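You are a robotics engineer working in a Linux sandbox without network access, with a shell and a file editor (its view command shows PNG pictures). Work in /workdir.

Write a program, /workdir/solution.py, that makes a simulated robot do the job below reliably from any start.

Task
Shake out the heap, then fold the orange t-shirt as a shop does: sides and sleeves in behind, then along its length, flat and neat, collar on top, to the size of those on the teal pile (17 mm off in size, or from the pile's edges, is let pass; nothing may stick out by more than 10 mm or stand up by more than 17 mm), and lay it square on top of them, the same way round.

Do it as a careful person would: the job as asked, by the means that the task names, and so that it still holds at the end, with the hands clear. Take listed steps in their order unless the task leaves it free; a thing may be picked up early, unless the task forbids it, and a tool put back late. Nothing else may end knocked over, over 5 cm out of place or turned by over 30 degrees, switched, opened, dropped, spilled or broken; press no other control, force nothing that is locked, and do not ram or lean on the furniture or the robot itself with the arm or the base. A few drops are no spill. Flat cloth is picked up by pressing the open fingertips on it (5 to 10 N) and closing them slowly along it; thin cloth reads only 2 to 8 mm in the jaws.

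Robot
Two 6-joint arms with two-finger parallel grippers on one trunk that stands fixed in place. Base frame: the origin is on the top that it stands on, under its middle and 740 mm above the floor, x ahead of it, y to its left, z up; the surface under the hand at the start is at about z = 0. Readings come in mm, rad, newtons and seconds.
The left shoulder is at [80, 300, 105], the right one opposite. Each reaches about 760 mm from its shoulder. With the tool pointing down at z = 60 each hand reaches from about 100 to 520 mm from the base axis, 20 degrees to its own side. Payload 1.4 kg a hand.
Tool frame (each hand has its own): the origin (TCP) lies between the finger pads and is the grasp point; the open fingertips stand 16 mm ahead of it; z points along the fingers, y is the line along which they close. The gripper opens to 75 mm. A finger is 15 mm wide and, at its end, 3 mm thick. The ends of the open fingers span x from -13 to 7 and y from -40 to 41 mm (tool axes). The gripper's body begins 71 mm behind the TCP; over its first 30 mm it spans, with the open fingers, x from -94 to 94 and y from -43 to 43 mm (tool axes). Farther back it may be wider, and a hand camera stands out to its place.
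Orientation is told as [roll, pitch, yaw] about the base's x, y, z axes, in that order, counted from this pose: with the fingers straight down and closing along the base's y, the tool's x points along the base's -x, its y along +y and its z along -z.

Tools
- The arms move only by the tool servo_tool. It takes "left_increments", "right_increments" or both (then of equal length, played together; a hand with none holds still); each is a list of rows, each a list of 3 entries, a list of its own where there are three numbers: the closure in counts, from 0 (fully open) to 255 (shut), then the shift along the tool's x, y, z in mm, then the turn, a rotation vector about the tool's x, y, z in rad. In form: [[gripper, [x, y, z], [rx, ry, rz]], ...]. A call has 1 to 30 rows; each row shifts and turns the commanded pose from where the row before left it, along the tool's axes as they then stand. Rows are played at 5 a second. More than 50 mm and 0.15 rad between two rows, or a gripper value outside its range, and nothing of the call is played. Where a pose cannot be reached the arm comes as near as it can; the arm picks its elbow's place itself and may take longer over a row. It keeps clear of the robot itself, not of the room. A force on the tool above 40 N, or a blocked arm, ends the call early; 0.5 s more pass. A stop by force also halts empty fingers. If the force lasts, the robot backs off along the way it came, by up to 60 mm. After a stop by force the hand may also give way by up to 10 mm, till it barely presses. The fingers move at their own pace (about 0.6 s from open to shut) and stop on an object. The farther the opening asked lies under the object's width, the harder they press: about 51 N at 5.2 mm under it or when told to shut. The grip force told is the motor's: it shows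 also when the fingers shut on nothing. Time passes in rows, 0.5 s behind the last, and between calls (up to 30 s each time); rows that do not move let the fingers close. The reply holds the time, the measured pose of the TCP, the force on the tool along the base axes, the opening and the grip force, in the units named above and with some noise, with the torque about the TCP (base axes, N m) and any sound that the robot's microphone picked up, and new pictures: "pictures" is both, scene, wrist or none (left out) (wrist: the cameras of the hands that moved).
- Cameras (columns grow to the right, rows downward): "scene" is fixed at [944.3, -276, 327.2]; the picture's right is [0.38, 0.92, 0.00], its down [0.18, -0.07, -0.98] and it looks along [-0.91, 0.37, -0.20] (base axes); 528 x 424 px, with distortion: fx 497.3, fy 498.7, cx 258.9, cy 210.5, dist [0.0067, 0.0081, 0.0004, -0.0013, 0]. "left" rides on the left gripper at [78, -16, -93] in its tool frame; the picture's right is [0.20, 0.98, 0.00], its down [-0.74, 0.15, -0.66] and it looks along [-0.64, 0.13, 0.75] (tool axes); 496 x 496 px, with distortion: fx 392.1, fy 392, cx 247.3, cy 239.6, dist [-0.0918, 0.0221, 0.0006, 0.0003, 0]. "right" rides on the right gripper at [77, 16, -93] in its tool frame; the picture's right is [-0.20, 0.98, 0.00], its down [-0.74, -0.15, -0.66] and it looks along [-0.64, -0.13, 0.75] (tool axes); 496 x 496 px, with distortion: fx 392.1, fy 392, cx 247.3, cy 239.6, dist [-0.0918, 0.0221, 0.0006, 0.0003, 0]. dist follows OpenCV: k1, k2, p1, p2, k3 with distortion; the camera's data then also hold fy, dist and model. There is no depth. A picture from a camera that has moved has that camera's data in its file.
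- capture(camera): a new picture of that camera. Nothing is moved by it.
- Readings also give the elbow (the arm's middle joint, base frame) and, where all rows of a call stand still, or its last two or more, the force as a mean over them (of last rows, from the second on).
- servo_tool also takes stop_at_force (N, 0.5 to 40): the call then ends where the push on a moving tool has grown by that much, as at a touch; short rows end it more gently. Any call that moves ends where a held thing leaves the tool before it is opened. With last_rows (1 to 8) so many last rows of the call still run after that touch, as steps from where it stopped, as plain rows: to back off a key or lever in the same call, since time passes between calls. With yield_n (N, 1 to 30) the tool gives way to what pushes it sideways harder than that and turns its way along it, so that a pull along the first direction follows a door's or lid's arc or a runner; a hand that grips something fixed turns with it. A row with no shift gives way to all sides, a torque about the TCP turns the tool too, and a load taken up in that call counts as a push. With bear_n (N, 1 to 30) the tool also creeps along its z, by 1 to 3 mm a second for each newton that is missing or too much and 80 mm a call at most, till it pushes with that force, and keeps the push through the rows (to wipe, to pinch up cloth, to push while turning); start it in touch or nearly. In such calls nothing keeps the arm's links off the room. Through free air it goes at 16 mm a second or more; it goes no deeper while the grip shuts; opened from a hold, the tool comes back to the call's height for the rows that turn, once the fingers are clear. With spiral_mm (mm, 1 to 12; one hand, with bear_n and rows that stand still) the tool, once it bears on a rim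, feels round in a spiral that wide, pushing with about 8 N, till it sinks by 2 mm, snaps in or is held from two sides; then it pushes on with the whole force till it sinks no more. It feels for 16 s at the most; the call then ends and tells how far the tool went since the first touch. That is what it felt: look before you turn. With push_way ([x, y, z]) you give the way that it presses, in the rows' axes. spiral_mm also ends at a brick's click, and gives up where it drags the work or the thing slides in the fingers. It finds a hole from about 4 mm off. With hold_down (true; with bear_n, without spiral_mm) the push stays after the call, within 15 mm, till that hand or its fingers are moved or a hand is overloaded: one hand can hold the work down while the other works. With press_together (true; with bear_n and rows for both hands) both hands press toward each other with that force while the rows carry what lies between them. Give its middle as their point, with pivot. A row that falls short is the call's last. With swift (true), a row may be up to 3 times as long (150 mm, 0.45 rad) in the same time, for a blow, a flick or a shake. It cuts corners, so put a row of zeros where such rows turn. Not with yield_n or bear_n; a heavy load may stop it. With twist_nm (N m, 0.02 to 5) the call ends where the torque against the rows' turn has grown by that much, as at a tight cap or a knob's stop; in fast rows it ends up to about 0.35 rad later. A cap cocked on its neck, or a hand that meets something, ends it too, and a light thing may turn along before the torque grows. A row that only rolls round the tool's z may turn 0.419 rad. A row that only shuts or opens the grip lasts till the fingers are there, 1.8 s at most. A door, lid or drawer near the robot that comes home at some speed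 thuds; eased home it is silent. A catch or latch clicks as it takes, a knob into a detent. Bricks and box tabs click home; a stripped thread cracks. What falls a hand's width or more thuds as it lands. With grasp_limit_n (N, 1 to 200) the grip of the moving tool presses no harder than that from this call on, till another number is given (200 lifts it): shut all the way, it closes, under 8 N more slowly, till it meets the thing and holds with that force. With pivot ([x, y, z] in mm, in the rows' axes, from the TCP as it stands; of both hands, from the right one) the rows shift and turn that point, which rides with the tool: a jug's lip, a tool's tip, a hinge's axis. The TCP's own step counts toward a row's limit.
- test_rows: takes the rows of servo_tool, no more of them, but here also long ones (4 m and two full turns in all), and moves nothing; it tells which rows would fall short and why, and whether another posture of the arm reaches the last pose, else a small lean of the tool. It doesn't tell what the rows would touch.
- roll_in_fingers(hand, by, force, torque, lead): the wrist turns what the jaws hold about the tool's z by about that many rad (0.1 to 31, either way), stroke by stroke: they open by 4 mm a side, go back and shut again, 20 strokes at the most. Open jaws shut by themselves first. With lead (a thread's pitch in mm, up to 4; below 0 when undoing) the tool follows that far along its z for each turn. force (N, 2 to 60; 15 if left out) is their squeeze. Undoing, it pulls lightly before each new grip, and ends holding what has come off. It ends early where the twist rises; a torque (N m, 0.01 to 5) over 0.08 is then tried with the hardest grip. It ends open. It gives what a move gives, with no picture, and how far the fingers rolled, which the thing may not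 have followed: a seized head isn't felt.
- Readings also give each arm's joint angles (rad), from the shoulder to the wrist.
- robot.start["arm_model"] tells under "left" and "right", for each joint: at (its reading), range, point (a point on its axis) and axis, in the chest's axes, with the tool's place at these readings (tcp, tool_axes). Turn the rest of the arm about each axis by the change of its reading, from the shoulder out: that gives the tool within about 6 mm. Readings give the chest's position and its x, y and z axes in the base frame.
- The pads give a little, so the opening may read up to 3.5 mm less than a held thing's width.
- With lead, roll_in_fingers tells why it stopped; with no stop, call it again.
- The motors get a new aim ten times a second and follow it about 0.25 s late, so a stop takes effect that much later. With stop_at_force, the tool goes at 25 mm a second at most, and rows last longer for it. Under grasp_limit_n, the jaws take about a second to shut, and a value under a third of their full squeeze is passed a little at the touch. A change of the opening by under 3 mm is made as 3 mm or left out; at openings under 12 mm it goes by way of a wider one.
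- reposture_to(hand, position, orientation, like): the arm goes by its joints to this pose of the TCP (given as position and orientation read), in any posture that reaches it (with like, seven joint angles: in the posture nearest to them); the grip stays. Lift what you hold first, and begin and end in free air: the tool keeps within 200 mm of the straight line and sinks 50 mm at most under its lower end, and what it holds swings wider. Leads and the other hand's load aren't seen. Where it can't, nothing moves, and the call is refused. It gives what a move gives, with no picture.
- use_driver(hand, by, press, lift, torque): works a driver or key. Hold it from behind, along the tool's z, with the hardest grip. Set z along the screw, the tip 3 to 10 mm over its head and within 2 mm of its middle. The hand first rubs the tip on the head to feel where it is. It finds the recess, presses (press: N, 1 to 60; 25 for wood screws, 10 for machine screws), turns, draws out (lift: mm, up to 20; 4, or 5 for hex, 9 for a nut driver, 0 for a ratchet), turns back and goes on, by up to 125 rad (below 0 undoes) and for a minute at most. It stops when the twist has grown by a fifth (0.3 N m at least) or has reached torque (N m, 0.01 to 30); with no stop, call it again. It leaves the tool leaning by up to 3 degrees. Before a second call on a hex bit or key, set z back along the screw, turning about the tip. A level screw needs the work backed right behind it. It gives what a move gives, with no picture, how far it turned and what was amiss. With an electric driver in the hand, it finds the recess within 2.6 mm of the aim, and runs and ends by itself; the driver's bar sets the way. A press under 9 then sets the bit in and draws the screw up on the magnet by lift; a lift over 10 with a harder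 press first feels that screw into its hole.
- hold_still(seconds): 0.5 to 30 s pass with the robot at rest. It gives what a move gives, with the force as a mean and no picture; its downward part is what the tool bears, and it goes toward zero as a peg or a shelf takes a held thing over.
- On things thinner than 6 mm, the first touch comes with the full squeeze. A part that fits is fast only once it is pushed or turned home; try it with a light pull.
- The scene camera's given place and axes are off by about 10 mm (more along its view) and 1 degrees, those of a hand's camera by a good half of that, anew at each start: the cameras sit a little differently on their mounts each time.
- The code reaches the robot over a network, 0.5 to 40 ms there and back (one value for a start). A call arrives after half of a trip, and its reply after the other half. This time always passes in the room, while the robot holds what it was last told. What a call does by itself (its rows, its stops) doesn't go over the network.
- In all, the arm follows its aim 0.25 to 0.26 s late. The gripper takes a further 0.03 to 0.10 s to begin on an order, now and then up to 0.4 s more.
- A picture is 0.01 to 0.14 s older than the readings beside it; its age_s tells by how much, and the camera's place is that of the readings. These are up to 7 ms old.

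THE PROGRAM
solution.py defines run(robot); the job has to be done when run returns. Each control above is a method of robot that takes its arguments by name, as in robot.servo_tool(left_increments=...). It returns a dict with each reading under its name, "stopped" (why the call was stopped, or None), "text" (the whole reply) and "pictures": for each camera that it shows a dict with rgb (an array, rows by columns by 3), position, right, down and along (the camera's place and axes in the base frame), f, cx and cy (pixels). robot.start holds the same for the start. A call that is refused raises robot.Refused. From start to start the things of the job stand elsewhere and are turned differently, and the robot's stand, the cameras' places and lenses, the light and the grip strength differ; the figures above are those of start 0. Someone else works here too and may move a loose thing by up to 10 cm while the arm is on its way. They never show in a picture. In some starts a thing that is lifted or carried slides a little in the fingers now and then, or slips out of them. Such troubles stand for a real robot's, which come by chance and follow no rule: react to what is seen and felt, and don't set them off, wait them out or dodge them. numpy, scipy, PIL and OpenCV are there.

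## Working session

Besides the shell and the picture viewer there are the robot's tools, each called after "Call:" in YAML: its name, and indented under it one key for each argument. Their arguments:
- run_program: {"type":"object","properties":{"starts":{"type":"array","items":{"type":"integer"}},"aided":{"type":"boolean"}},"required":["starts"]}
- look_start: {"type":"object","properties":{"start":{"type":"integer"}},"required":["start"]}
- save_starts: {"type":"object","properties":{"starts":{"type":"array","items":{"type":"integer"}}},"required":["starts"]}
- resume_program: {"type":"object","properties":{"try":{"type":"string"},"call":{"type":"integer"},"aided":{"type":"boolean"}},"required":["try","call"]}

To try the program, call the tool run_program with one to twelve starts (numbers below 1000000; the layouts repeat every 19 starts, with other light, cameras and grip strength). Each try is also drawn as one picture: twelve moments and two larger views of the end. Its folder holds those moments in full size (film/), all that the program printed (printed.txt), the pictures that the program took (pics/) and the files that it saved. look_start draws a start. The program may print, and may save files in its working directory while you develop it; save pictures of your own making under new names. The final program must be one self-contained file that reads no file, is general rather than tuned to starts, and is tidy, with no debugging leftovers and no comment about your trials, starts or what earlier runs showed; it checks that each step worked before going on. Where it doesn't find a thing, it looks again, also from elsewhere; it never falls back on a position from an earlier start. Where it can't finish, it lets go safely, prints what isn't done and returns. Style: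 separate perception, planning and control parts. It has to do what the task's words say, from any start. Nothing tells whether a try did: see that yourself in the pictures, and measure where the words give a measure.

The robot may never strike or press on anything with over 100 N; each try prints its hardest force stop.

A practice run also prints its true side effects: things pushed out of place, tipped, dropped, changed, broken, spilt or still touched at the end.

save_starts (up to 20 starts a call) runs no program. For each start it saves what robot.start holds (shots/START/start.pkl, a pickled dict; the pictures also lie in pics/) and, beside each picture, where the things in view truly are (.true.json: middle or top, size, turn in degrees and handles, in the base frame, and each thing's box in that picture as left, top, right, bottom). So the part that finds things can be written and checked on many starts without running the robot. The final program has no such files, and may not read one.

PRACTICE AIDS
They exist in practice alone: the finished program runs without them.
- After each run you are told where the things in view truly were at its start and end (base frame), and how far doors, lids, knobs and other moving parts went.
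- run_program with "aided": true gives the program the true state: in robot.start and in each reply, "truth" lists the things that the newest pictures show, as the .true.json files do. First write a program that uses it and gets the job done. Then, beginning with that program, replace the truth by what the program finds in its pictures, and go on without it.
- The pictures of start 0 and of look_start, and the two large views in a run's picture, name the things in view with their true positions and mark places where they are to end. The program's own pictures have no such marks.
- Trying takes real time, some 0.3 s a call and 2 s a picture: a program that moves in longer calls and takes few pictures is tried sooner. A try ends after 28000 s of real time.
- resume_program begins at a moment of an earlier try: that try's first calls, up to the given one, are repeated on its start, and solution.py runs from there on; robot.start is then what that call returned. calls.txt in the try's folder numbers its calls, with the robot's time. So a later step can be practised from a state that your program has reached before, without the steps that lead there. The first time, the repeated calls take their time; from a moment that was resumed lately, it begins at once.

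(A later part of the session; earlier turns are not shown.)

```bash
cd /workdir && cat src/b3_moves.py && cat src/b4_room.py
```

```text
# ---------------------------------------------------------------- planning: the hands' courses

SIDES = {"left": 1, "right": -1}


@dataclass
class Jaws:
    """A hand at a side edge of a piece of cloth (side: 1 toward +v, -1 toward -v).

    The tips are at u, z, and v out from the middle. The fingers lean from straight down toward
    the middle, and roll about their own axis. They turn toward +u by toe within the plane of
    the pads, and by skew about the vertical. Care tells how closely these angles have to be met,
    and hold how closely the edge that lies in the fingers has to keep its way.
    """
    frame: Frame
    side: int
    u: float
    v: float
    z: float
    lean: float
    roll: float = 0.0
    toe: float = 0.0
    skew: float = 0.0
    opening: float = 0.0
    care: float = 1.0
    hold: float = 0.0

    def goal(self):
        along, across = Frame(self.frame.origin, self.frame.angle + self.side * self.skew).axes
        ahead, inward = lifted(along, 0), lifted(-self.side * across, 0)
        pointing = np.sin(self.lean) * inward - np.cos(self.lean) * UP
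        pointing = np.cos(self.toe) * pointing + np.sin(self.toe) * ahead
        closing = np.cos(self.lean) * inward + np.sin(self.lean) * UP
        closing = -self.side * (np.cos(self.roll) * closing - np.sin(self.roll) * ahead)
        closing = unit(closing - pointing * (closing @ pointing))
        edge = lifted(self.frame.axes[0], 0)
        edge_in_tool = np.array([cross(closing, pointing), closing, pointing]) @ edge
        return Goal(lifted(self.frame.world([self.u, self.side * self.v]), self.z),
                    [(TOOL_Z, pointing, 30 * self.care), (TOOL_Y, closing, 60 * self.care),
                     (edge_in_tool, edge, self.hold)], self.opening)

    def moved(self, out=0.0, up=0.0):
        """Drawn back along the fingers till it is so much farther out, and raised."""
        return replace(self, u=self.u - out * np.tan(self.skew), v=self.v + out, z=self.z + up)

    def opened(self, opening):
        """At another opening, with the lower fingertip in the same place."""
        half = (opening - self.opening) / 2
        return replace(self.moved(-half * np.cos(self.lean) * np.cos(self.skew), half * np.sin(self.lean)),
                       opening=opening)

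    def toward(self, other, steps):
        """Even steps from here to another pose."""
        def numbers(jaws, angle):
            return np.r_[jaws.frame.origin, angle, jaws.u, jaws.v, jaws.z,
                         jaws.lean, jaws.roll, jaws.toe, jaws.skew, jaws.opening, jaws.care, jaws.hold]

        angle = self.frame.angle
        ends = numbers(self, angle), numbers(other, angle + wrap(other.frame.angle - angle))
        return [Jaws(Frame(row[:2], row[2]), self.side, *row[3:]) for row in np.linspace(*ends, steps + 1)[1:]]


def goals_of(poses):
    return {hand: [jaws.goal() for jaws in course] for hand, course in poses.items()}


def upright(tip, across, opening):
    """Fingers straight down, closing along a level line."""
    return Goal(tip, [(TOOL_Y, lifted(across, 0), 150), (TOOL_Z, -UP, 20)], opening)


class SideFold:
    """One side and its sleeve folded in: the hand pinches the cuff and lays it across the back."""
    CUFF = np.array([119.0, 246.8])         # the place on the cuff's edge that is taken
    OUTWARD = unit([0.54, 0.84])
    SLEEVE = np.array([125.0, 225.0])
    SPAN, MARGIN, EASY = 29.0, 4.0, 15.0
    ORDER = (-1, 1)

    def __init__(self, side):
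        self.side, mirror = side, np.array([1, side])
        self.line, self.land = (90.0, 14.0) if side == self.ORDER[0] else (85.0, 22.0)
        self.outward, self.sleeve = self.OUTWARD * mirror, self.SLEEVE * mirror
        self.inner = self.CUFF * mirror - (self.SPAN + self.MARGIN) * self.outward
        self.edge = np.array([self.outward[1], -self.outward[0]])
        self.onward = self.outward * [-1, 1]

    def grip(self, sleeve, share_open):
        """The inner finger stays in its place while the outer one closes on it."""
        middle = sleeve.world(self.inner + self.outward * self.SPAN * share_open / 2)
        return upright(lifted(middle, 2.0), self.outward @ sleeve.axes, self.SPAN * share_open)

    def course(self, shirt, sleeve, tool, start, held, steps):
        """Goals over the shirt for a tool that stands at the start and holds this point of the pattern."""
        end = shirt.world([held[0] - 15, self.side * (2 * self.line + 10) - held[1]])
        first = bearing(self.edge @ sleeve.axes)
        swing = wrap(bearing((self.edge * [1, -1]) @ shirt.axes) - first)
        edge_in_tool, goals = tool.T @ lifted(heading(first), 0), []
        for time in np.linspace(0, 1, steps + 1)[1:]:
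            share, rise = (1 - np.cos(np.pi * time)) / 2, np.sin(np.pi * time)
            tip = lifted(start + share * (end - start) + 20 * rise * shirt.axes[0], 4 + (self.land - 4) * time + 50 * rise)
            pointing = unit(lifted(np.tan(0.7 * time) * self.onward @ shirt.axes, -1))
            goals.append(Goal(tip, [(edge_in_tool, lifted(heading(first + swing * share), 0), 40),
                                    (TOOL_Z, pointing, 20)]))
        return goals

    def outline(self, shirt):
        """The whole move in a few goals."""
        across = lifted(self.outward @ shirt.axes, 0)
        tool = np.c_[cross(across, -UP), across, -UP]
        return [self.grip(shirt, 0.5)] + self.course(shirt, shirt, tool, shirt.world(self.inner), self.inner, 5)

    def plan(self, postures, shirt, limit):
        """The least cost, and the hand that does it at that."""
        return min((postures.search({hand: self.outline(shirt)}, {}, limit)[0], hand) for hand in HANDS)


class CollarFold:
    """The strip folded in half: both hands pinch its shoulders and take them over to the hem."""
    GRIP_U, LEAN, OPENING, MARGIN, BITE = 48.0, 0.5, 36.0, 7.0, 9.0
    HEIGHT, BEYOND, POWER, EASY = 185.0, 30.0, 1.6, 24.0

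    def __init__(self, strip):
        self.length = strip.length
        self.open = {hand: Jaws(strip.collar, side, self.GRIP_U, strip.width / 2 + self.MARGIN, 1.0, self.LEAN, np.pi)
                     .opened(self.OPENING) for hand, side in SIDES.items()}
        self.held = {hand: replace(jaws, v=strip.width / 2 - self.BITE, z=24.0, lean=0.6, opening=0.0)
                     for hand, jaws in self.open.items()}

    def arch(self, steps):
        """Over to the hem, rolling with the cloth."""
        courses = {hand: [] for hand in HANDS}
        for (hand, held), angle in itertools.product(self.held.items(), np.linspace(0, np.pi, steps + 1)[1:]):
            shape, foot = (2.0, held.z) if angle < np.pi / 2 else (self.POWER, 26.0)
            way = heading(angle) / np.linalg.norm(heading(angle), shape)
            courses[hand].append(replace(
                held, u=held.u + (self.length + self.BEYOND - 2 * held.u) * (1 - way[0]) / 2,
                z=foot + (self.HEIGHT - foot) * way[1], lean=np.interp(angle, [0, 1.57, 3.14], [held.lean, 1.2, 1.15]),
                roll=np.interp(angle, [0, 1.57, 2.3, 3.14], [np.pi, 1.57, 1.1, 0.1])))
        return courses

    def outline(self):
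        arch = self.arch(8)
        return goals_of({hand: [self.open[hand], self.held[hand]] + arch[hand] for hand in HANDS})


class Carry:
    """The packet taken by the middle of its sides and carried slack, so that it hangs as a stiff trough."""
    LEAN, OPENING, GAP, DEPTH, BITE = 1.25, 54.0, 12.0, 20.0, 17.0
    GRIP_U, SLACK, HEIGHT, HOLD, EASY = -6.0, 22.0, 140.0, 150.0, 25.0
    TOES = np.arange(-0.6, 0.85, 0.2)

    def __init__(self, packet, pile, toes):
        self.edge, self.held, self.laid = {}, {}, {}
        for hand, toe in toes.items():
            side, half = SIDES[hand], packet.width / 2
            self.edge[hand] = Jaws(packet.frame, side, self.GRIP_U - self.BITE * np.tan(toe), half, 1.0, self.LEAN, skew=toe)
            self.held[hand] = self.edge[hand].moved(-self.BITE, 22.0)
            self.laid[hand] = Jaws(pile.frame, side, self.GRIP_U, half - self.BITE, PILE_TOP + 18, 1.2,
                                   toe=toe, care=0.5, hold=self.HOLD)

    @classmethod
    def best_toes(cls, postures, packet, pile):
        """How each hand best stands at its side of the pile: as nearly square as its arm allows."""
        def cost(toes):
            return sum(10 * abs(toe) for toe in toes.values()), postures.search(cls(packet, pile, toes).outline(), {})[0]

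        alone = [{toe: cost({hand: toe}) for toe in cls.TOES} for hand in HANDS]
        least = {pair: alone[0][pair[0]][0] + alone[1][pair[1]][0] + max(alone[0][pair[0]][1], alone[1][pair[1]][1])
                 for pair in itertools.product(cls.TOES, repeat=2)}
        lowest, best = np.inf, None
        for pair in sorted(least, key=least.get)[:40]:
            if least[pair] < lowest:
                total = sum(cost(dict(zip(HANDS, pair))))
                if total < lowest:
                    lowest, best = total, dict(zip(HANDS, pair))
        return best

    def scooping(self, depth, up=0.0, share_open=1.0):
        return {hand: replace(edge.moved(-depth, up).opened(self.OPENING * share_open), care=4 if share_open == 1 else 1)
                for hand, edge in self.edge.items()}

    def slack(self, poses, z):
        return {hand: replace(jaws, z=z, v=jaws.v - self.SLACK, lean=0.8, toe=self.laid[hand].toe, skew=0.0,
                              care=0.4, hold=self.HOLD) for hand, jaws in poses.items()}

    def outline(self):
        up, over = self.slack(self.held, self.HEIGHT), self.slack(self.laid, self.HEIGHT)
        return goals_of({hand: [self.scooping(-self.GAP)[hand], self.scooping(self.DEPTH)[hand], up[hand]]
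                         + up[hand].toward(over[hand], 4) + [laid, replace(laid.moved(40, 10), hold=0.0)]
                         for hand, laid in self.laid.items()})


@dataclass
class Slide:
    """Cloth pressed and taken along over the table from one frame to another.

    Presses: for each hand, its point and the bearing of its fingers' line, in the cloth's frame.
    """
    start: Frame
    end: Frame
    presses: dict
    z: float
    opening: float = 70.0

    @property
    def radius(self):
        return max(130.0, *(np.linalg.norm(point) for point, _ in self.presses.values()))

    def courses(self, steps):
        return {hand: [upright(lifted(frame.world(point), self.z), heading(frame.angle + line), self.opening)
                       for frame in self.start.toward(self.end, steps)] for hand, (point, line) in self.presses.items()}

    def outline(self):
        return self.courses(2 + int(abs(self.end.angle - self.start.angle) / 0.7))


def pile_as_balls(pile):
    spots = itertools.product(np.linspace(-95, 95, 5), np.linspace(-75, 75, 4))
    return np.array([[*pile.frame.world(spot), PILE_TOP - 25, 30.0] for spot in spots])


# ---------------------------------------------------------------- planning: where the cloth should lie

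class Room:
    """Finds places for the cloth: on the table, clear of the robot and the pile, and handy for the arms."""
    PLATE = np.array([[-40, -98], [40, -98], [40, 0], [40, 98], [-40, 98]])
    OVERHANG, CLEAR = 30.0, 8.0

    def __init__(self, arms, shirt):
        self.postures = Postures(arms, body_gap=30.0)
        pole = Postures.POLE[0, :2] + 45 * heading(np.linspace(-1.5, 1.5, 7)).T
        self.robot = np.vstack([pole] + [arm.foot + self.PLATE for arm in arms.values()])
        self.table = self.taken = np.vstack([self.robot, shirt.world(OUTLINE)])

    def set_pile(self, pile):
        """The table is known to reach all round the robot, the pile and the shirt's first place."""
        corners = pile.frame.world(pile.outline * 1.08)
        self.taken = np.vstack([self.robot, *np.linspace(corners, np.roll(corners, 1, 0), 6)])
        self.table = cv2.convexHull(np.float32(np.vstack([self.table, corners])))[:, 0].astype(float)
        self.postures.obstacles = pile_as_balls(pile)

    def holds(self, frame, outline, clear=CLEAR):
        if nearest_edge(frame.world(outline), self.table)[0].max() > self.OVERHANG:
            return False
        return all(cv2.pointPolygonTest(np.float32(outline), point, True) < -clear
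                   for point in frame.local(self.taken).tolist())

    def best_place(self, frame, outline, angles, shifts, strains, limit):
        """The frame in which the greatest of the strains and the way there are least; None if all pass the limit."""
        corners, middle = frame.world(outline), (outline.min(0) + outline.max(0)) / 2
        places = [Frame(frame.world(middle) + shift, frame.angle + angle).at(-middle)
                  for *shift, angle in itertools.product(shifts, shifts, angles)]
        efforts = np.array([0.15 * np.linalg.norm(place.world(outline) - corners, axis=1).mean() for place in places])
        best, lowest = None, np.inf
        for k in np.argsort(efforts):
            bound = min(limit, lowest - efforts[k] - 3)
            if bound <= 0:
                break
            if self.holds(places[k], outline) and self.holds(frame.toward(places[k], 2)[1], outline, -20.0):
                strain = worst_strain(strains, self.postures, places[k], bound)
                if strain < bound:
                    best, lowest = places[k], strain + efforts[k]
        return best


def side_strain(side):
    """A strain tells how much more a move costs, with the cloth in some frame, than where it is easy."""
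    return lambda postures, shirt, limit: SideFold(side).plan(postures, shirt, limit + SideFold.EASY)[0] - SideFold.EASY


def collar_strain(length, width, middle=0.0):
    def strain(postures, frame, limit):
        outline = CollarFold(Piece(frame.at([middle, 0]), length, width)).outline()
        return postures.search(outline, {}, limit + CollarFold.EASY)[0] - CollarFold.EASY
    return strain


def carry_strain(packet, pile, toes):
    def strain(postures, frame, limit):
        outline = Carry(replace(packet, frame=frame), pile, toes).outline()
        return postures.search(outline, {}, limit + Carry.EASY)[0] - Carry.EASY
    return strain


def worst_strain(strains, postures, frame, limit):
    worst = 0.0
    for strain in strains:
        if worst < limit:
            worst = max(worst, strain(postures, frame, limit))
    return worst


def plan_slide(postures, piece, end, z):
    """How a piece is best taken to another frame: pulled by two hands, or else by one that leads it."""
    start, inner = piece.frame, np.array([piece.length, piece.width]) / 2 - 40
    way = start.toward(end, 2)[1].axes @ (end.origin - start.origin)
    lines, options = np.arange(6) * np.pi / 6, []
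    if piece.length < 300:
        options += [(0.0, {hand: (np.zeros(2), line)}) for hand in HANDS for line in lines]
    else:
        points = [inner * (u, v) for u in (-0.8, -0.3, 0.3, 1) for v in ((-1, 1) if piece.width > 250 else (0,))]
        for pair in itertools.permutations(points, 2):
            if np.linalg.norm(pair[0] - pair[1]) > 200:
                pulled = cv2.convexHull(np.float32([*pair, *(point - 10 * way for point in pair)]))
                pushed = [min(0, cv2.pointPolygonTest(pulled, corner, True)) for corner in piece.outline.tolist()]
                options += [(0.2 * np.linalg.norm(pushed), dict(zip(HANDS, zip(pair, (line, line))))) for line in lines[::3]]
        moment = (end.angle - start.angle) * (piece.length ** 2 + piece.width ** 2) / 12
        for point in itertools.product(*np.linspace(-inner, inner, 9).T):
            astray = abs(point[0] * way[1] - point[1] * way[0] - moment) - 0.4 * way @ point
            options += [(170 + 0.5 * astray / max(np.linalg.norm(way), 1.0), {hand: (np.array(point), 0.0)})
                        for hand in HANDS]
    best, lowest = None, np.inf
    for penalty, presses in sorted(options, key=lambda option: option[0]):
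        if penalty < lowest:
            slide = Slide(start, end, presses, z)
            cost = postures.search(slide.outline(), {}, 40.0)[0]
            if cost < 40 and cost + penalty < lowest:
                best, lowest = slide, cost + penalty
    return best
```

```bash
cd /workdir && cat src/c_control.py && cat src/b2_plan.py
```

```text
# ---------------------------------------------------------------- control

def other_hand(hand):
    return HANDS[hand == HANDS[0]]


def closure(opening):
    return int(np.clip(round(255 * (1 - opening / FULL_OPEN)), 0, 255))


class Driver:
    """Moves the arms along paths given in true coordinates, and keeps what they report.

    A path is a list of (joint readings, opening in mm), one for each row.
    """
    ROW_MM, ROW_RAD = 48.0, 0.145

    def __init__(self, robot):
        self.robot, self.reply = robot, robot.start
        chest = np.array(self.reply["chest position"])
        self.arms = {hand: Arm(self.reply["arm_model"][hand], chest) for hand in HANDS}
        self.postures, self.aim, self.told = Postures(self.arms), {}, {}
        self.opening = {hand: FULL_OPEN for hand in HANDS}
        for hand in HANDS:
            self.take_up(hand)

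    def joints(self, hand):
        return np.array(self.reply[hand + "_joint angles"])[Arm.JOINTS]

    def pose(self, hand):
        return self.arms[hand].true_pose(self.joints(hand))

    def aimed(self, hand):
        return self.arms[hand].true_pose(self.aim[hand])

    def width(self, hand):
        return self.reply[hand + "_gripper_width"]

    def take_up(self, hand):
        """Count the next rows from where the hand stands."""
        self.aim[hand] = self.joints(hand)
        self.told[hand] = self.arms[hand].chain(self.aim[hand])[:2]

    def rows_between(self, hand, first, second, pace=1.0):
        (p0, r0), (p1, r1) = (self.arms[hand].chain(q)[:2] for q in (first, second))
        return max(np.linalg.norm(p1 - p0) / self.ROW_MM, np.linalg.norm(turn_between(r0, r1)) / self.ROW_RAD) / pace

    def play(self, paths, pictures="none", swift=False, **options):
        """Play the hands' paths together. Returns whether they were played to the end as asked."""
        count = max(len(path) for path in paths.values())
        paths = {hand: path + path[-1:] * (count - len(path)) for hand, path in paths.items()}
        last, steps = {hand: self.aim[hand] for hand in paths}, []
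        for k in range(count):
            for parts in itertools.count(1):
                cuts = {hand: np.linspace(last[hand], path[k][0], parts + 1) for hand, path in paths.items()}
                if all(self.rows_between(hand, *pair, 3 if swift else 1) <= 1
                       for hand, cut in cuts.items() for pair in zip(cut, cut[1:])):
                    break
            steps += [{hand: (cuts[hand][part + 1], path[k][1]) for hand, path in paths.items()} for part in range(parts)]
            last = {hand: path[k][0] for hand, path in paths.items()}
        if swift:
            options["swift"] = True
        for first in range(0, len(steps), 30):
            rows = {hand + "_increments": [self.row(hand, *step[hand]) for step in steps[first:first + 30]]
                    for hand in paths}
            self.reply = self.robot.servo_tool(pictures=pictures if first + 30 >= len(steps) else "none",
                                               **rows, **options)
            short = [hand for hand in paths if hand + " hand out of reach" in self.reply["text"]]
            if short or self.reply["stopped"]:
                for hand in paths if self.reply["stopped"] else short:
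                    self.take_up(hand)
                return False
        return True

    def row(self, hand, q, opening):
        (p0, r0), (p1, r1) = self.told[hand], self.arms[hand].chain(q)[:2]
        self.told[hand], self.aim[hand], self.opening[hand] = (p1, r1), q, opening
        return [closure(opening), (r0.T @ (p1 - p0)).tolist(), (r0.T @ turn_between(r0, r1)).tolist()]

    def travel(self, ends, openings=None, lowest=75.0, pictures="none"):
        """Take empty hands through free air to these readings."""
        routes, _ = self.postures.transit(ends, self.aim, lowest)
        count = len(next(iter(routes.values())))
        paths, last = {hand: [] for hand in ends}, dict(self.aim)
        for k in range(count):
            rows = int(max(self.rows_between(hand, last[hand], routes[hand][k], 2) for hand in ends)) + 1
            for hand in ends:
                opening = (openings or self.opening)[hand]
                paths[hand] += [(q, opening) for q in np.linspace(last[hand], routes[hand][k], rows + 1)[1:]]
                last[hand] = routes[hand][k]
        return self.play({hand: path + path[-1:] * (1 if pictures == "none" else 2) for hand, path in paths.items()},
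                         pictures, swift=True)

    def follow(self, courses, pictures="none", **options):
        """Take the hands along lists of goals."""
        paths, miss, _ = self.postures.follow(courses, self.aim)
        return self.play(paths, pictures, **options) and miss < 8

    def straight(self, hand, tip, rows, opening=None):
        """Goals along a straight line, with the tool as it stands."""
        start, tool = self.aimed(hand)
        wishes = [(TOOL_Y, tool[:, 1], 100), (TOOL_Z, tool[:, 2], 30)]
        return [Goal(place, wishes, self.opening[hand] if opening is None else opening)
                for place in np.linspace(start, tip, rows + 1)[1:]]

    def still(self, hand, rows=1, opening=None):
        return [(self.aim[hand], self.opening[hand] if opening is None else opening)] * rows


class Eyes:
    """Aims the hand cameras and takes views."""
    WRISTS = {1: (1.45, 1.2, 1.9), -1: (1.45, 1.94, -1.9)}     # rolled either way, the camera looks down
    FREE_RAY = np.array([0.0, -0.25, 1.0])                      # the middle of what the fingers leave free
    PARK = np.array([-0.45, -0.15, 1.6, 1.4, 1.57, 0.0])
    HEIGHT = 410.0

    def __init__(self, driver):
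        self.driver, self.mount, self.fingers = driver, {}, {}
        for hand in HANDS:
            place, axes = View(driver.reply["pictures"][hand]).given
            tcp, tool = driver.told[hand]
            self.mount[hand] = tool.T @ (place - tcp) - TIP, tool.T @ axes

    def posture_for(self, hand, target, roll, plumb):
        """Joint readings from which the hand's camera looks down on the target; if plumb, from right above it."""
        arm = self.driver.arms[hand]
        place, axes = self.mount[hand]

        def misfit(q):
            tip, tool = arm.true_pose(np.r_[q, self.WRISTS[roll]])
            eye, ray = tip + tool @ place, -UP if plumb else tool @ axes @ self.FREE_RAY
            hit = eye[:2] - ray[:2] * eye[2] / min(ray[2], -0.2)
            return np.r_[hit - target, 2 * (eye[2] - self.HEIGHT), 3000 * (q[1] - np.clip(q[1], -0.42, 0.45))]

        q = np.array([bearing(target - arm.foot) * arm.axes[0, 2] - 0.35 * roll, -0.2, 1.5])
        for _ in range(12):
            residual, jacobian = slopes(misfit, q)
            q = q - np.clip(np.linalg.lstsq(jacobian, residual, rcond=None)[0], -0.25, 0.25)
        return np.r_[q, self.WRISTS[roll]]

    def park(self, *hands):
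        away = [hand for hand in hands if np.abs(self.driver.aim[hand] - self.PARK).max() > 0.05]
        if away:
            self.driver.travel({hand: self.PARK for hand in away}, dict.fromkeys(away, FULL_OPEN))

    def look_from(self, postures):
        """Move the given hands to these joint readings and take their cameras' views."""
        driver = self.driver
        if not driver.travel(postures, dict.fromkeys(postures, FULL_OPEN), pictures="wrist"):
            driver.play({hand: driver.still(hand, 2, FULL_OPEN) for hand in postures}, "wrist")
        return [self.view(hand) for hand in postures]

    def view(self, hand):
        driver = self.driver
        view = View(driver.reply["pictures"][hand], driver.arms[hand], driver.joints(hand))
        if hand in self.fingers:
            view.labels[self.fingers[hand]] = HIDDEN
        for other in HANDS:
            tcp, _, points, _ = driver.arms[other].chain(driver.joints(other))
            foot = lifted(points[0], 0)
            view.hide_links([foot, *points[1:3]] if other == hand else [foot, *points[1:], tcp])
        return view

    def look_at(self, hand, target, roll=1, plumb=False):
        self.park(other_hand(hand))
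        return self.look_from({hand: self.posture_for(hand, np.asarray(target), roll, plumb)})[0]

    def handiest(self, point):
        return min(HANDS, key=lambda hand: abs(np.linalg.norm(point - self.driver.arms[hand].foot) - 390))

    def look_over(self, points):
        """Views of these points, each by the hand that sees it best; the hand that is out begins."""
        order = sorted(HANDS, key=lambda hand: -np.abs(self.driver.aim[hand] - self.PARK).max())
        return [self.look_at(hand, point) for hand in order for point in points if self.handiest(point) == hand]

    def look_round(self, frame):
        """Views from above the corners of a folded shirt."""
        corners = frame.world(Piece(frame, 260.0, 220.0).outline)
        return [self.look_at(self.handiest(frame.origin), corner, plumb=True) for corner in corners]

    def sweep(self):
        """Views of all the table within reach."""
        def swung(angle):
            return np.r_[angle, -0.2, 1.45, self.WRISTS[1]]

        self.park(*HANDS)
        views = [view for angle in (-0.9, -0.35, 0.1) for view in self.look_from(dict.fromkeys(HANDS, swung(angle)))]
        for hand in HANDS:
            self.driver.travel({other_hand(hand): swung(-0.6)})
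            views += self.look_from({hand: swung(0.6)})
        return views

    def study(self, hand, points):
        """Views of these points from many postures, high and low, from which the arm's errors show."""
        arm, views = self.driver.arms[hand], []
        reach = np.linalg.norm(points - arm.foot, axis=1)
        for roll in (1, -1):
            views += [self.look_at(hand, points[k], roll) for k in np.argsort(reach * -roll) if 230 < reach[k] < 700]
        for k in {np.abs(reach - distance).argmin() for distance in (230, 400, 520)}:
            out = unit(points[k] - arm.foot)
            tip = arm.foot + out * np.clip(reach[k] - 40, 220, 500)
            goal = Goal(lifted(tip, 130), [(TOOL_Y, cross(UP, lifted(out, 0)), 50), (TOOL_Z, unit(lifted(0.42 * out, -1)), 50)])
            q, miss, _ = self.driver.postures.solve({hand: goal}, {hand: arm.seed(tip, 0.0)}, stay=1.0)
            if miss < 2 and reach[k] < 640:
                self.park(other_hand(hand))
                views += self.look_from(q)
        return views

    def learn_fingers(self, views):
        """Blank each hand's own fingers in its views from now on. Returns where their tips show."""
        tips = {}
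        for hand in HANDS:
            own = [view for view in views if view.arm is self.driver.arms[hand]]
            mask, tips[hand] = find_fingers(own)
            self.fingers[hand] = grown(mask, 3)
            for view in own:
                view.labels[self.fingers[hand]] = HIDDEN
        return tips


# ---------------------------------------------------------------- planning: postures

TOOL_X, TOOL_Y, TOOL_Z = np.eye(3)


@dataclass
class Goal:
    """A place for the fingertips, and wishes: (tool axis, way it should point, weight in mm per rad)."""
    tip: np.ndarray
    wishes: list
    opening: float = 0.0
    firm: tuple = (5.0, 5.0, 5.0)

    def shifted(self, offset):
        return replace(self, tip=self.tip + offset)

    def flipped(self):
        """The same goal with the two fingers changed over."""
        return replace(self, wishes=[(axis * [-1, -1, 1], way, weight) for axis, way, weight in self.wishes])


class Body:
    """An arm at given readings as a set of balls, with how the joints move them."""
    HAND = np.array([[-44, 0, -140], [-44, 0, -90], [-60, 22, -85], [-60, -22, -85], [-20, 0, -35],
                     [30, 0, -110], [78, 0, -93], [0, 0, 5]], float)
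    RADII = np.array([45, 45, 65, 54, 36, 36, 40, 50, 40, 40, 40, 45, 45, 45, 45, 35, 35, 22, 15, 30, 12.0])
    MOVED = np.arange(6) < np.array([0, 0, 0, 1, 2, 2, 2, 2, 3, 3, 3, 3, 4] + [6] * 8)[:, None]
    BASE, WRIST = slice(0, 7), slice(12, None)

    def __init__(self, arm, q):
        tcp, tool, points, axes = chain = arm.chain(q)
        rotation, shift = arm.correction(arm.posture(q, chain))
        self.tip, self.tool = rotation @ (tcp + tool @ TIP) + shift, rotation @ tool
        foot, forearm = lifted(arm.foot, 0), points[3] - points[2]
        share = np.array([[0.25], [0.5], [0.75], [1.0]])
        self.balls = np.vstack([foot + [[0, -70, 0], [0, 70, 0], [0, 0, 35]], points[1],
                                points[1] + share * (points[2] - points[1]),
                                points[2] + share * forearm + (1 - share) * 55 * unit(cross(forearm, axes[2])),
                                points[4], tcp + self.HAND @ tool.T])
        self.heights = self.balls @ rotation[2] + shift[2]
        self.motion = cross(axes, self.balls[:, None] - points) * self.MOVED[..., None]
        self.tip_motion, self.axes = cross(axes, self.tip - points), axes


class Postures:
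    """Finds joint readings that meet goals and keep clear of the robot, the table and the pile."""
    POLE = np.array([[14 - 0.084 * z, 0, z, 30] for z in range(0, 560, 40)])
    ARM_GAP, TABLE_GAP, JOINT_GAP = 38.0, 6.0, 0.1
    REACH = 120.0, 800.0

    def __init__(self, arms, body_gap=18.0):
        self.arms, self.body_gap, self.obstacles = arms, body_gap, np.zeros((0, 4))

    def terms(self, q, bodies, goals):
        """Weighted misfits and their slopes by both arms' joints; the hard ones and the soft ones."""
        hard, soft = [], []

        def add(kind, misfit, weight, **slopes_by_hand):
            slope = np.zeros((len(misfit), 12))
            for name, block in slopes_by_hand.items():
                slope[:, 6 * HANDS.index(name):][:, :6] = block
            kind.append(weight * np.c_[misfit, slope])

        def too_near(first, radii, second, gap):
            offset = first[:, None] - second[:, :3]
            distance = np.linalg.norm(offset, axis=2)
            short = distance - radii[:, None] - second[:, 3] - gap
            i, j = np.nonzero(short < 0)
            return i, j, short[i, j], (offset[i, j] / distance[i, j, None])[:, None]

        for hand, goal in goals.items():
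            body, limits = bodies[hand], self.arms[hand].limits
            add(hard, body.tip - goal.tip, np.c_[list(goal.firm)], **{hand: body.tip_motion.T})
            for axis, way, weight in goal.wishes:
                now = body.tool @ axis
                add(soft, now - way, weight, **{hand: cross(body.axes, now).T})
            over = q[hand] - np.clip(q[hand], limits[:, 0] + self.JOINT_GAP, limits[:, 1] - self.JOINT_GAP)
            add(hard, over, 1500, **{hand: np.diag(over != 0)})
            balls, radii, motion = (part[Body.WRIST] for part in (body.balls, Body.RADII, body.motion))
            i, j, short, way = too_near(balls, radii, np.c_[body.balls, Body.RADII][Body.BASE], self.body_gap)
            add(hard, short, 3, **{hand: ((motion[i] - body.motion[j]) * way).sum(2)})
            i, _, short, way = too_near(body.balls[4:], Body.RADII[4:], self.POLE, self.body_gap)
            add(hard, short, 3, **{hand: (body.motion[4:][i] * way).sum(2)})
            i, _, short, way = too_near(balls[:-1], radii[:-1], self.obstacles, self.TABLE_GAP)
            add(hard, short, 3, **{hand: (motion[i] * way).sum(2)})
            short = (body.heights - Body.RADII)[Body.WRIST][:-1] - self.TABLE_GAP
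            add(hard, short[short < 0], 3, **{hand: motion[:-1][short < 0, :, 2]})
        if len(bodies) == 2:
            left, right = bodies["left"], bodies["right"]
            i, j, short, way = too_near(left.balls, Body.RADII, np.c_[right.balls, Body.RADII], self.ARM_GAP)
            add(hard, short, 3, left=(left.motion[i] * way).sum(2), right=-(right.motion[j] * way).sum(2))
        return np.vstack(hard), np.vstack([np.zeros((0, 13))] + soft)

    def solve(self, goals, start, rounds=25, stay=6.0):
        """Readings near the start that meet the goals, how far they miss (about mm), and the wishes' cost.

        Hands that have a start but no goal stand still and are kept clear of.
        """
        q = {hand: np.array(angles, float) for hand, angles in start.items()}
        free = np.repeat([hand in goals for hand in HANDS], 6)
        bodies = {hand: Body(self.arms[hand], q[hand]) for hand in q}
        best, damping = None, 400.0
        for _ in range(rounds):
            hard, soft = self.terms(q, bodies, goals)
            drift = stay * np.concatenate([q[hand] - start[hand] for hand in HANDS if hand in goals])
            cost = hard[:, 0] @ hard[:, 0] + soft[:, 0] @ soft[:, 0] + drift @ drift
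            if best is None or cost < best[0]:
                settled = best is not None and best[0] - cost < 0.01 * cost + 0.02
                best, damping = (cost, q, hard, soft, drift), damping / 3
                if settled:
                    break
            else:
                damping = damping * 6 + 300
            _, q, hard, soft, drift = best
            terms = np.vstack([hard, soft])
            slope = terms[:, 1:][:, free]
            change = np.zeros(12)
            change[free] = -np.linalg.solve(slope.T @ slope + (damping + stay ** 2) * np.eye(free.sum()),
                                            slope.T @ terms[:, 0] + stay * drift)
            change *= min(1.0, 0.35 / max(np.abs(change).max(), 1e-9))
            q = {hand: angles + change[6 * HANDS.index(hand):][:6] for hand, angles in q.items()}
            bodies = {hand: Body(self.arms[hand], q[hand]) if hand in goals else bodies[hand] for hand in q}
        _, q, hard, soft, _ = best
        return q, np.linalg.norm(hard[:, 0]) / 3, np.linalg.norm(soft[:, 0])

    def follow(self, courses, start):
        """Paths along the hands' lists of goals, with the worst miss and the worst cost on the way."""
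        paths, q, miss, cost = {hand: [] for hand in courses}, start, 0.0, 0.0
        for goals in zip(*courses.values()):
            q, this_miss, this_cost = self.solve(dict(zip(courses, goals)), q)
            miss, cost = max(miss, this_miss), max(cost, this_cost)
            for hand, goal in zip(courses, goals):
                paths[hand].append((q[hand], goal.opening))
        return paths, miss, cost

    def search(self, courses, others, limit=300.0):
        """The best way to begin these courses: its cost, its readings, and the hands that do it flipped."""
        options, best = {}, (np.inf, None, ())
        for hand, course in courses.items():
            options[hand] = self.beginnings(hand, course, limit)
            if not options[hand]:
                return best
        for choice in sorted(itertools.product(*options.values()), key=lambda parts: max(p[0] for p in parts)):
            if max(part[0] for part in choice) < best[0]:
                start = {**others, **{hand: part[1] for hand, part in zip(courses, choice)}}
                flipped = [hand for hand, part in zip(courses, choice) if part[2]]
                paths, miss, cost = self.follow({hand: [goal.flipped() if hand in flipped else goal for goal in course]
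                                                 for hand, course in courses.items()}, start)
                if 10 * miss + cost < best[0]:
                    best = 10 * miss + cost, {hand: path[0][0] for hand, path in paths.items()}, flipped
        return best

    def beginnings(self, hand, course, limit):
        """Ways for one hand alone to begin a course: (cost, readings, flipped)."""
        arm, first, found = self.arms[hand], course[0], []
        if not all(self.REACH[0] < np.linalg.norm(goal.tip[:2] - arm.foot) < self.REACH[1] for goal in course):
            return found
        rough = replace(first, wishes=[wish for wish in first.wishes if not wish[0][:2].any()])
        q = self.solve({hand: rough}, {hand: arm.seed(first.tip, 0.0)}, stay=1.0)[0][hand]
        _, tool, _, axes = arm.chain(q)
        for flipped in (False, True):
            goals = [goal.flipped() if flipped else goal for goal in course]
            axis, way, _ = next(wish for wish in goals[0].wishes if not wish[0][2])
            roll = wrap(q[5] + np.arctan2(cross(tool @ axis, way) @ axes[5], (tool @ axis) @ way))
            if abs(roll) < 2.7:
                start, miss, cost = self.solve({hand: goals[0]}, {hand: np.r_[q[:5], roll]}, 40, stay=1.0)
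                if 10 * miss + cost < limit:
                    _, miss, cost = self.follow({hand: goals}, start)
                    found.append((10 * miss + cost, start[hand], flipped))
        return [option for option in found if option[0] < limit]

    def transit(self, ends, start, lowest):
        """Paths through free air to the end readings: evenly by the joints, bent round what is in the way."""
        paths, miss, q = {hand: [] for hand in ends}, 0.0, dict(start)
        count = int(max(np.abs(ends[hand] - start[hand]).max() for hand in ends) / 0.25) + 1
        for left in range(count, 1, -1):
            q.update({hand: q[hand] + (ends[hand] - q[hand]) / left for hand in ends})
            tips = {hand: self.arms[hand].true_pose(q[hand])[0] for hand in ends}
            goals = {hand: Goal(lifted(tip, max(tip[2], lowest)), [], firm=(0.1, 0.1, 5.0 * (tip[2] < lowest) + 0.1))
                     for hand, tip in tips.items()}
            q, this_miss, _ = self.solve(goals, q, stay=40.0)
            miss = max(miss, this_miss)
            for hand in ends:
                paths[hand].append(q[hand])
        return {hand: paths[hand] + [ends[hand]] for hand in ends}, miss
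```

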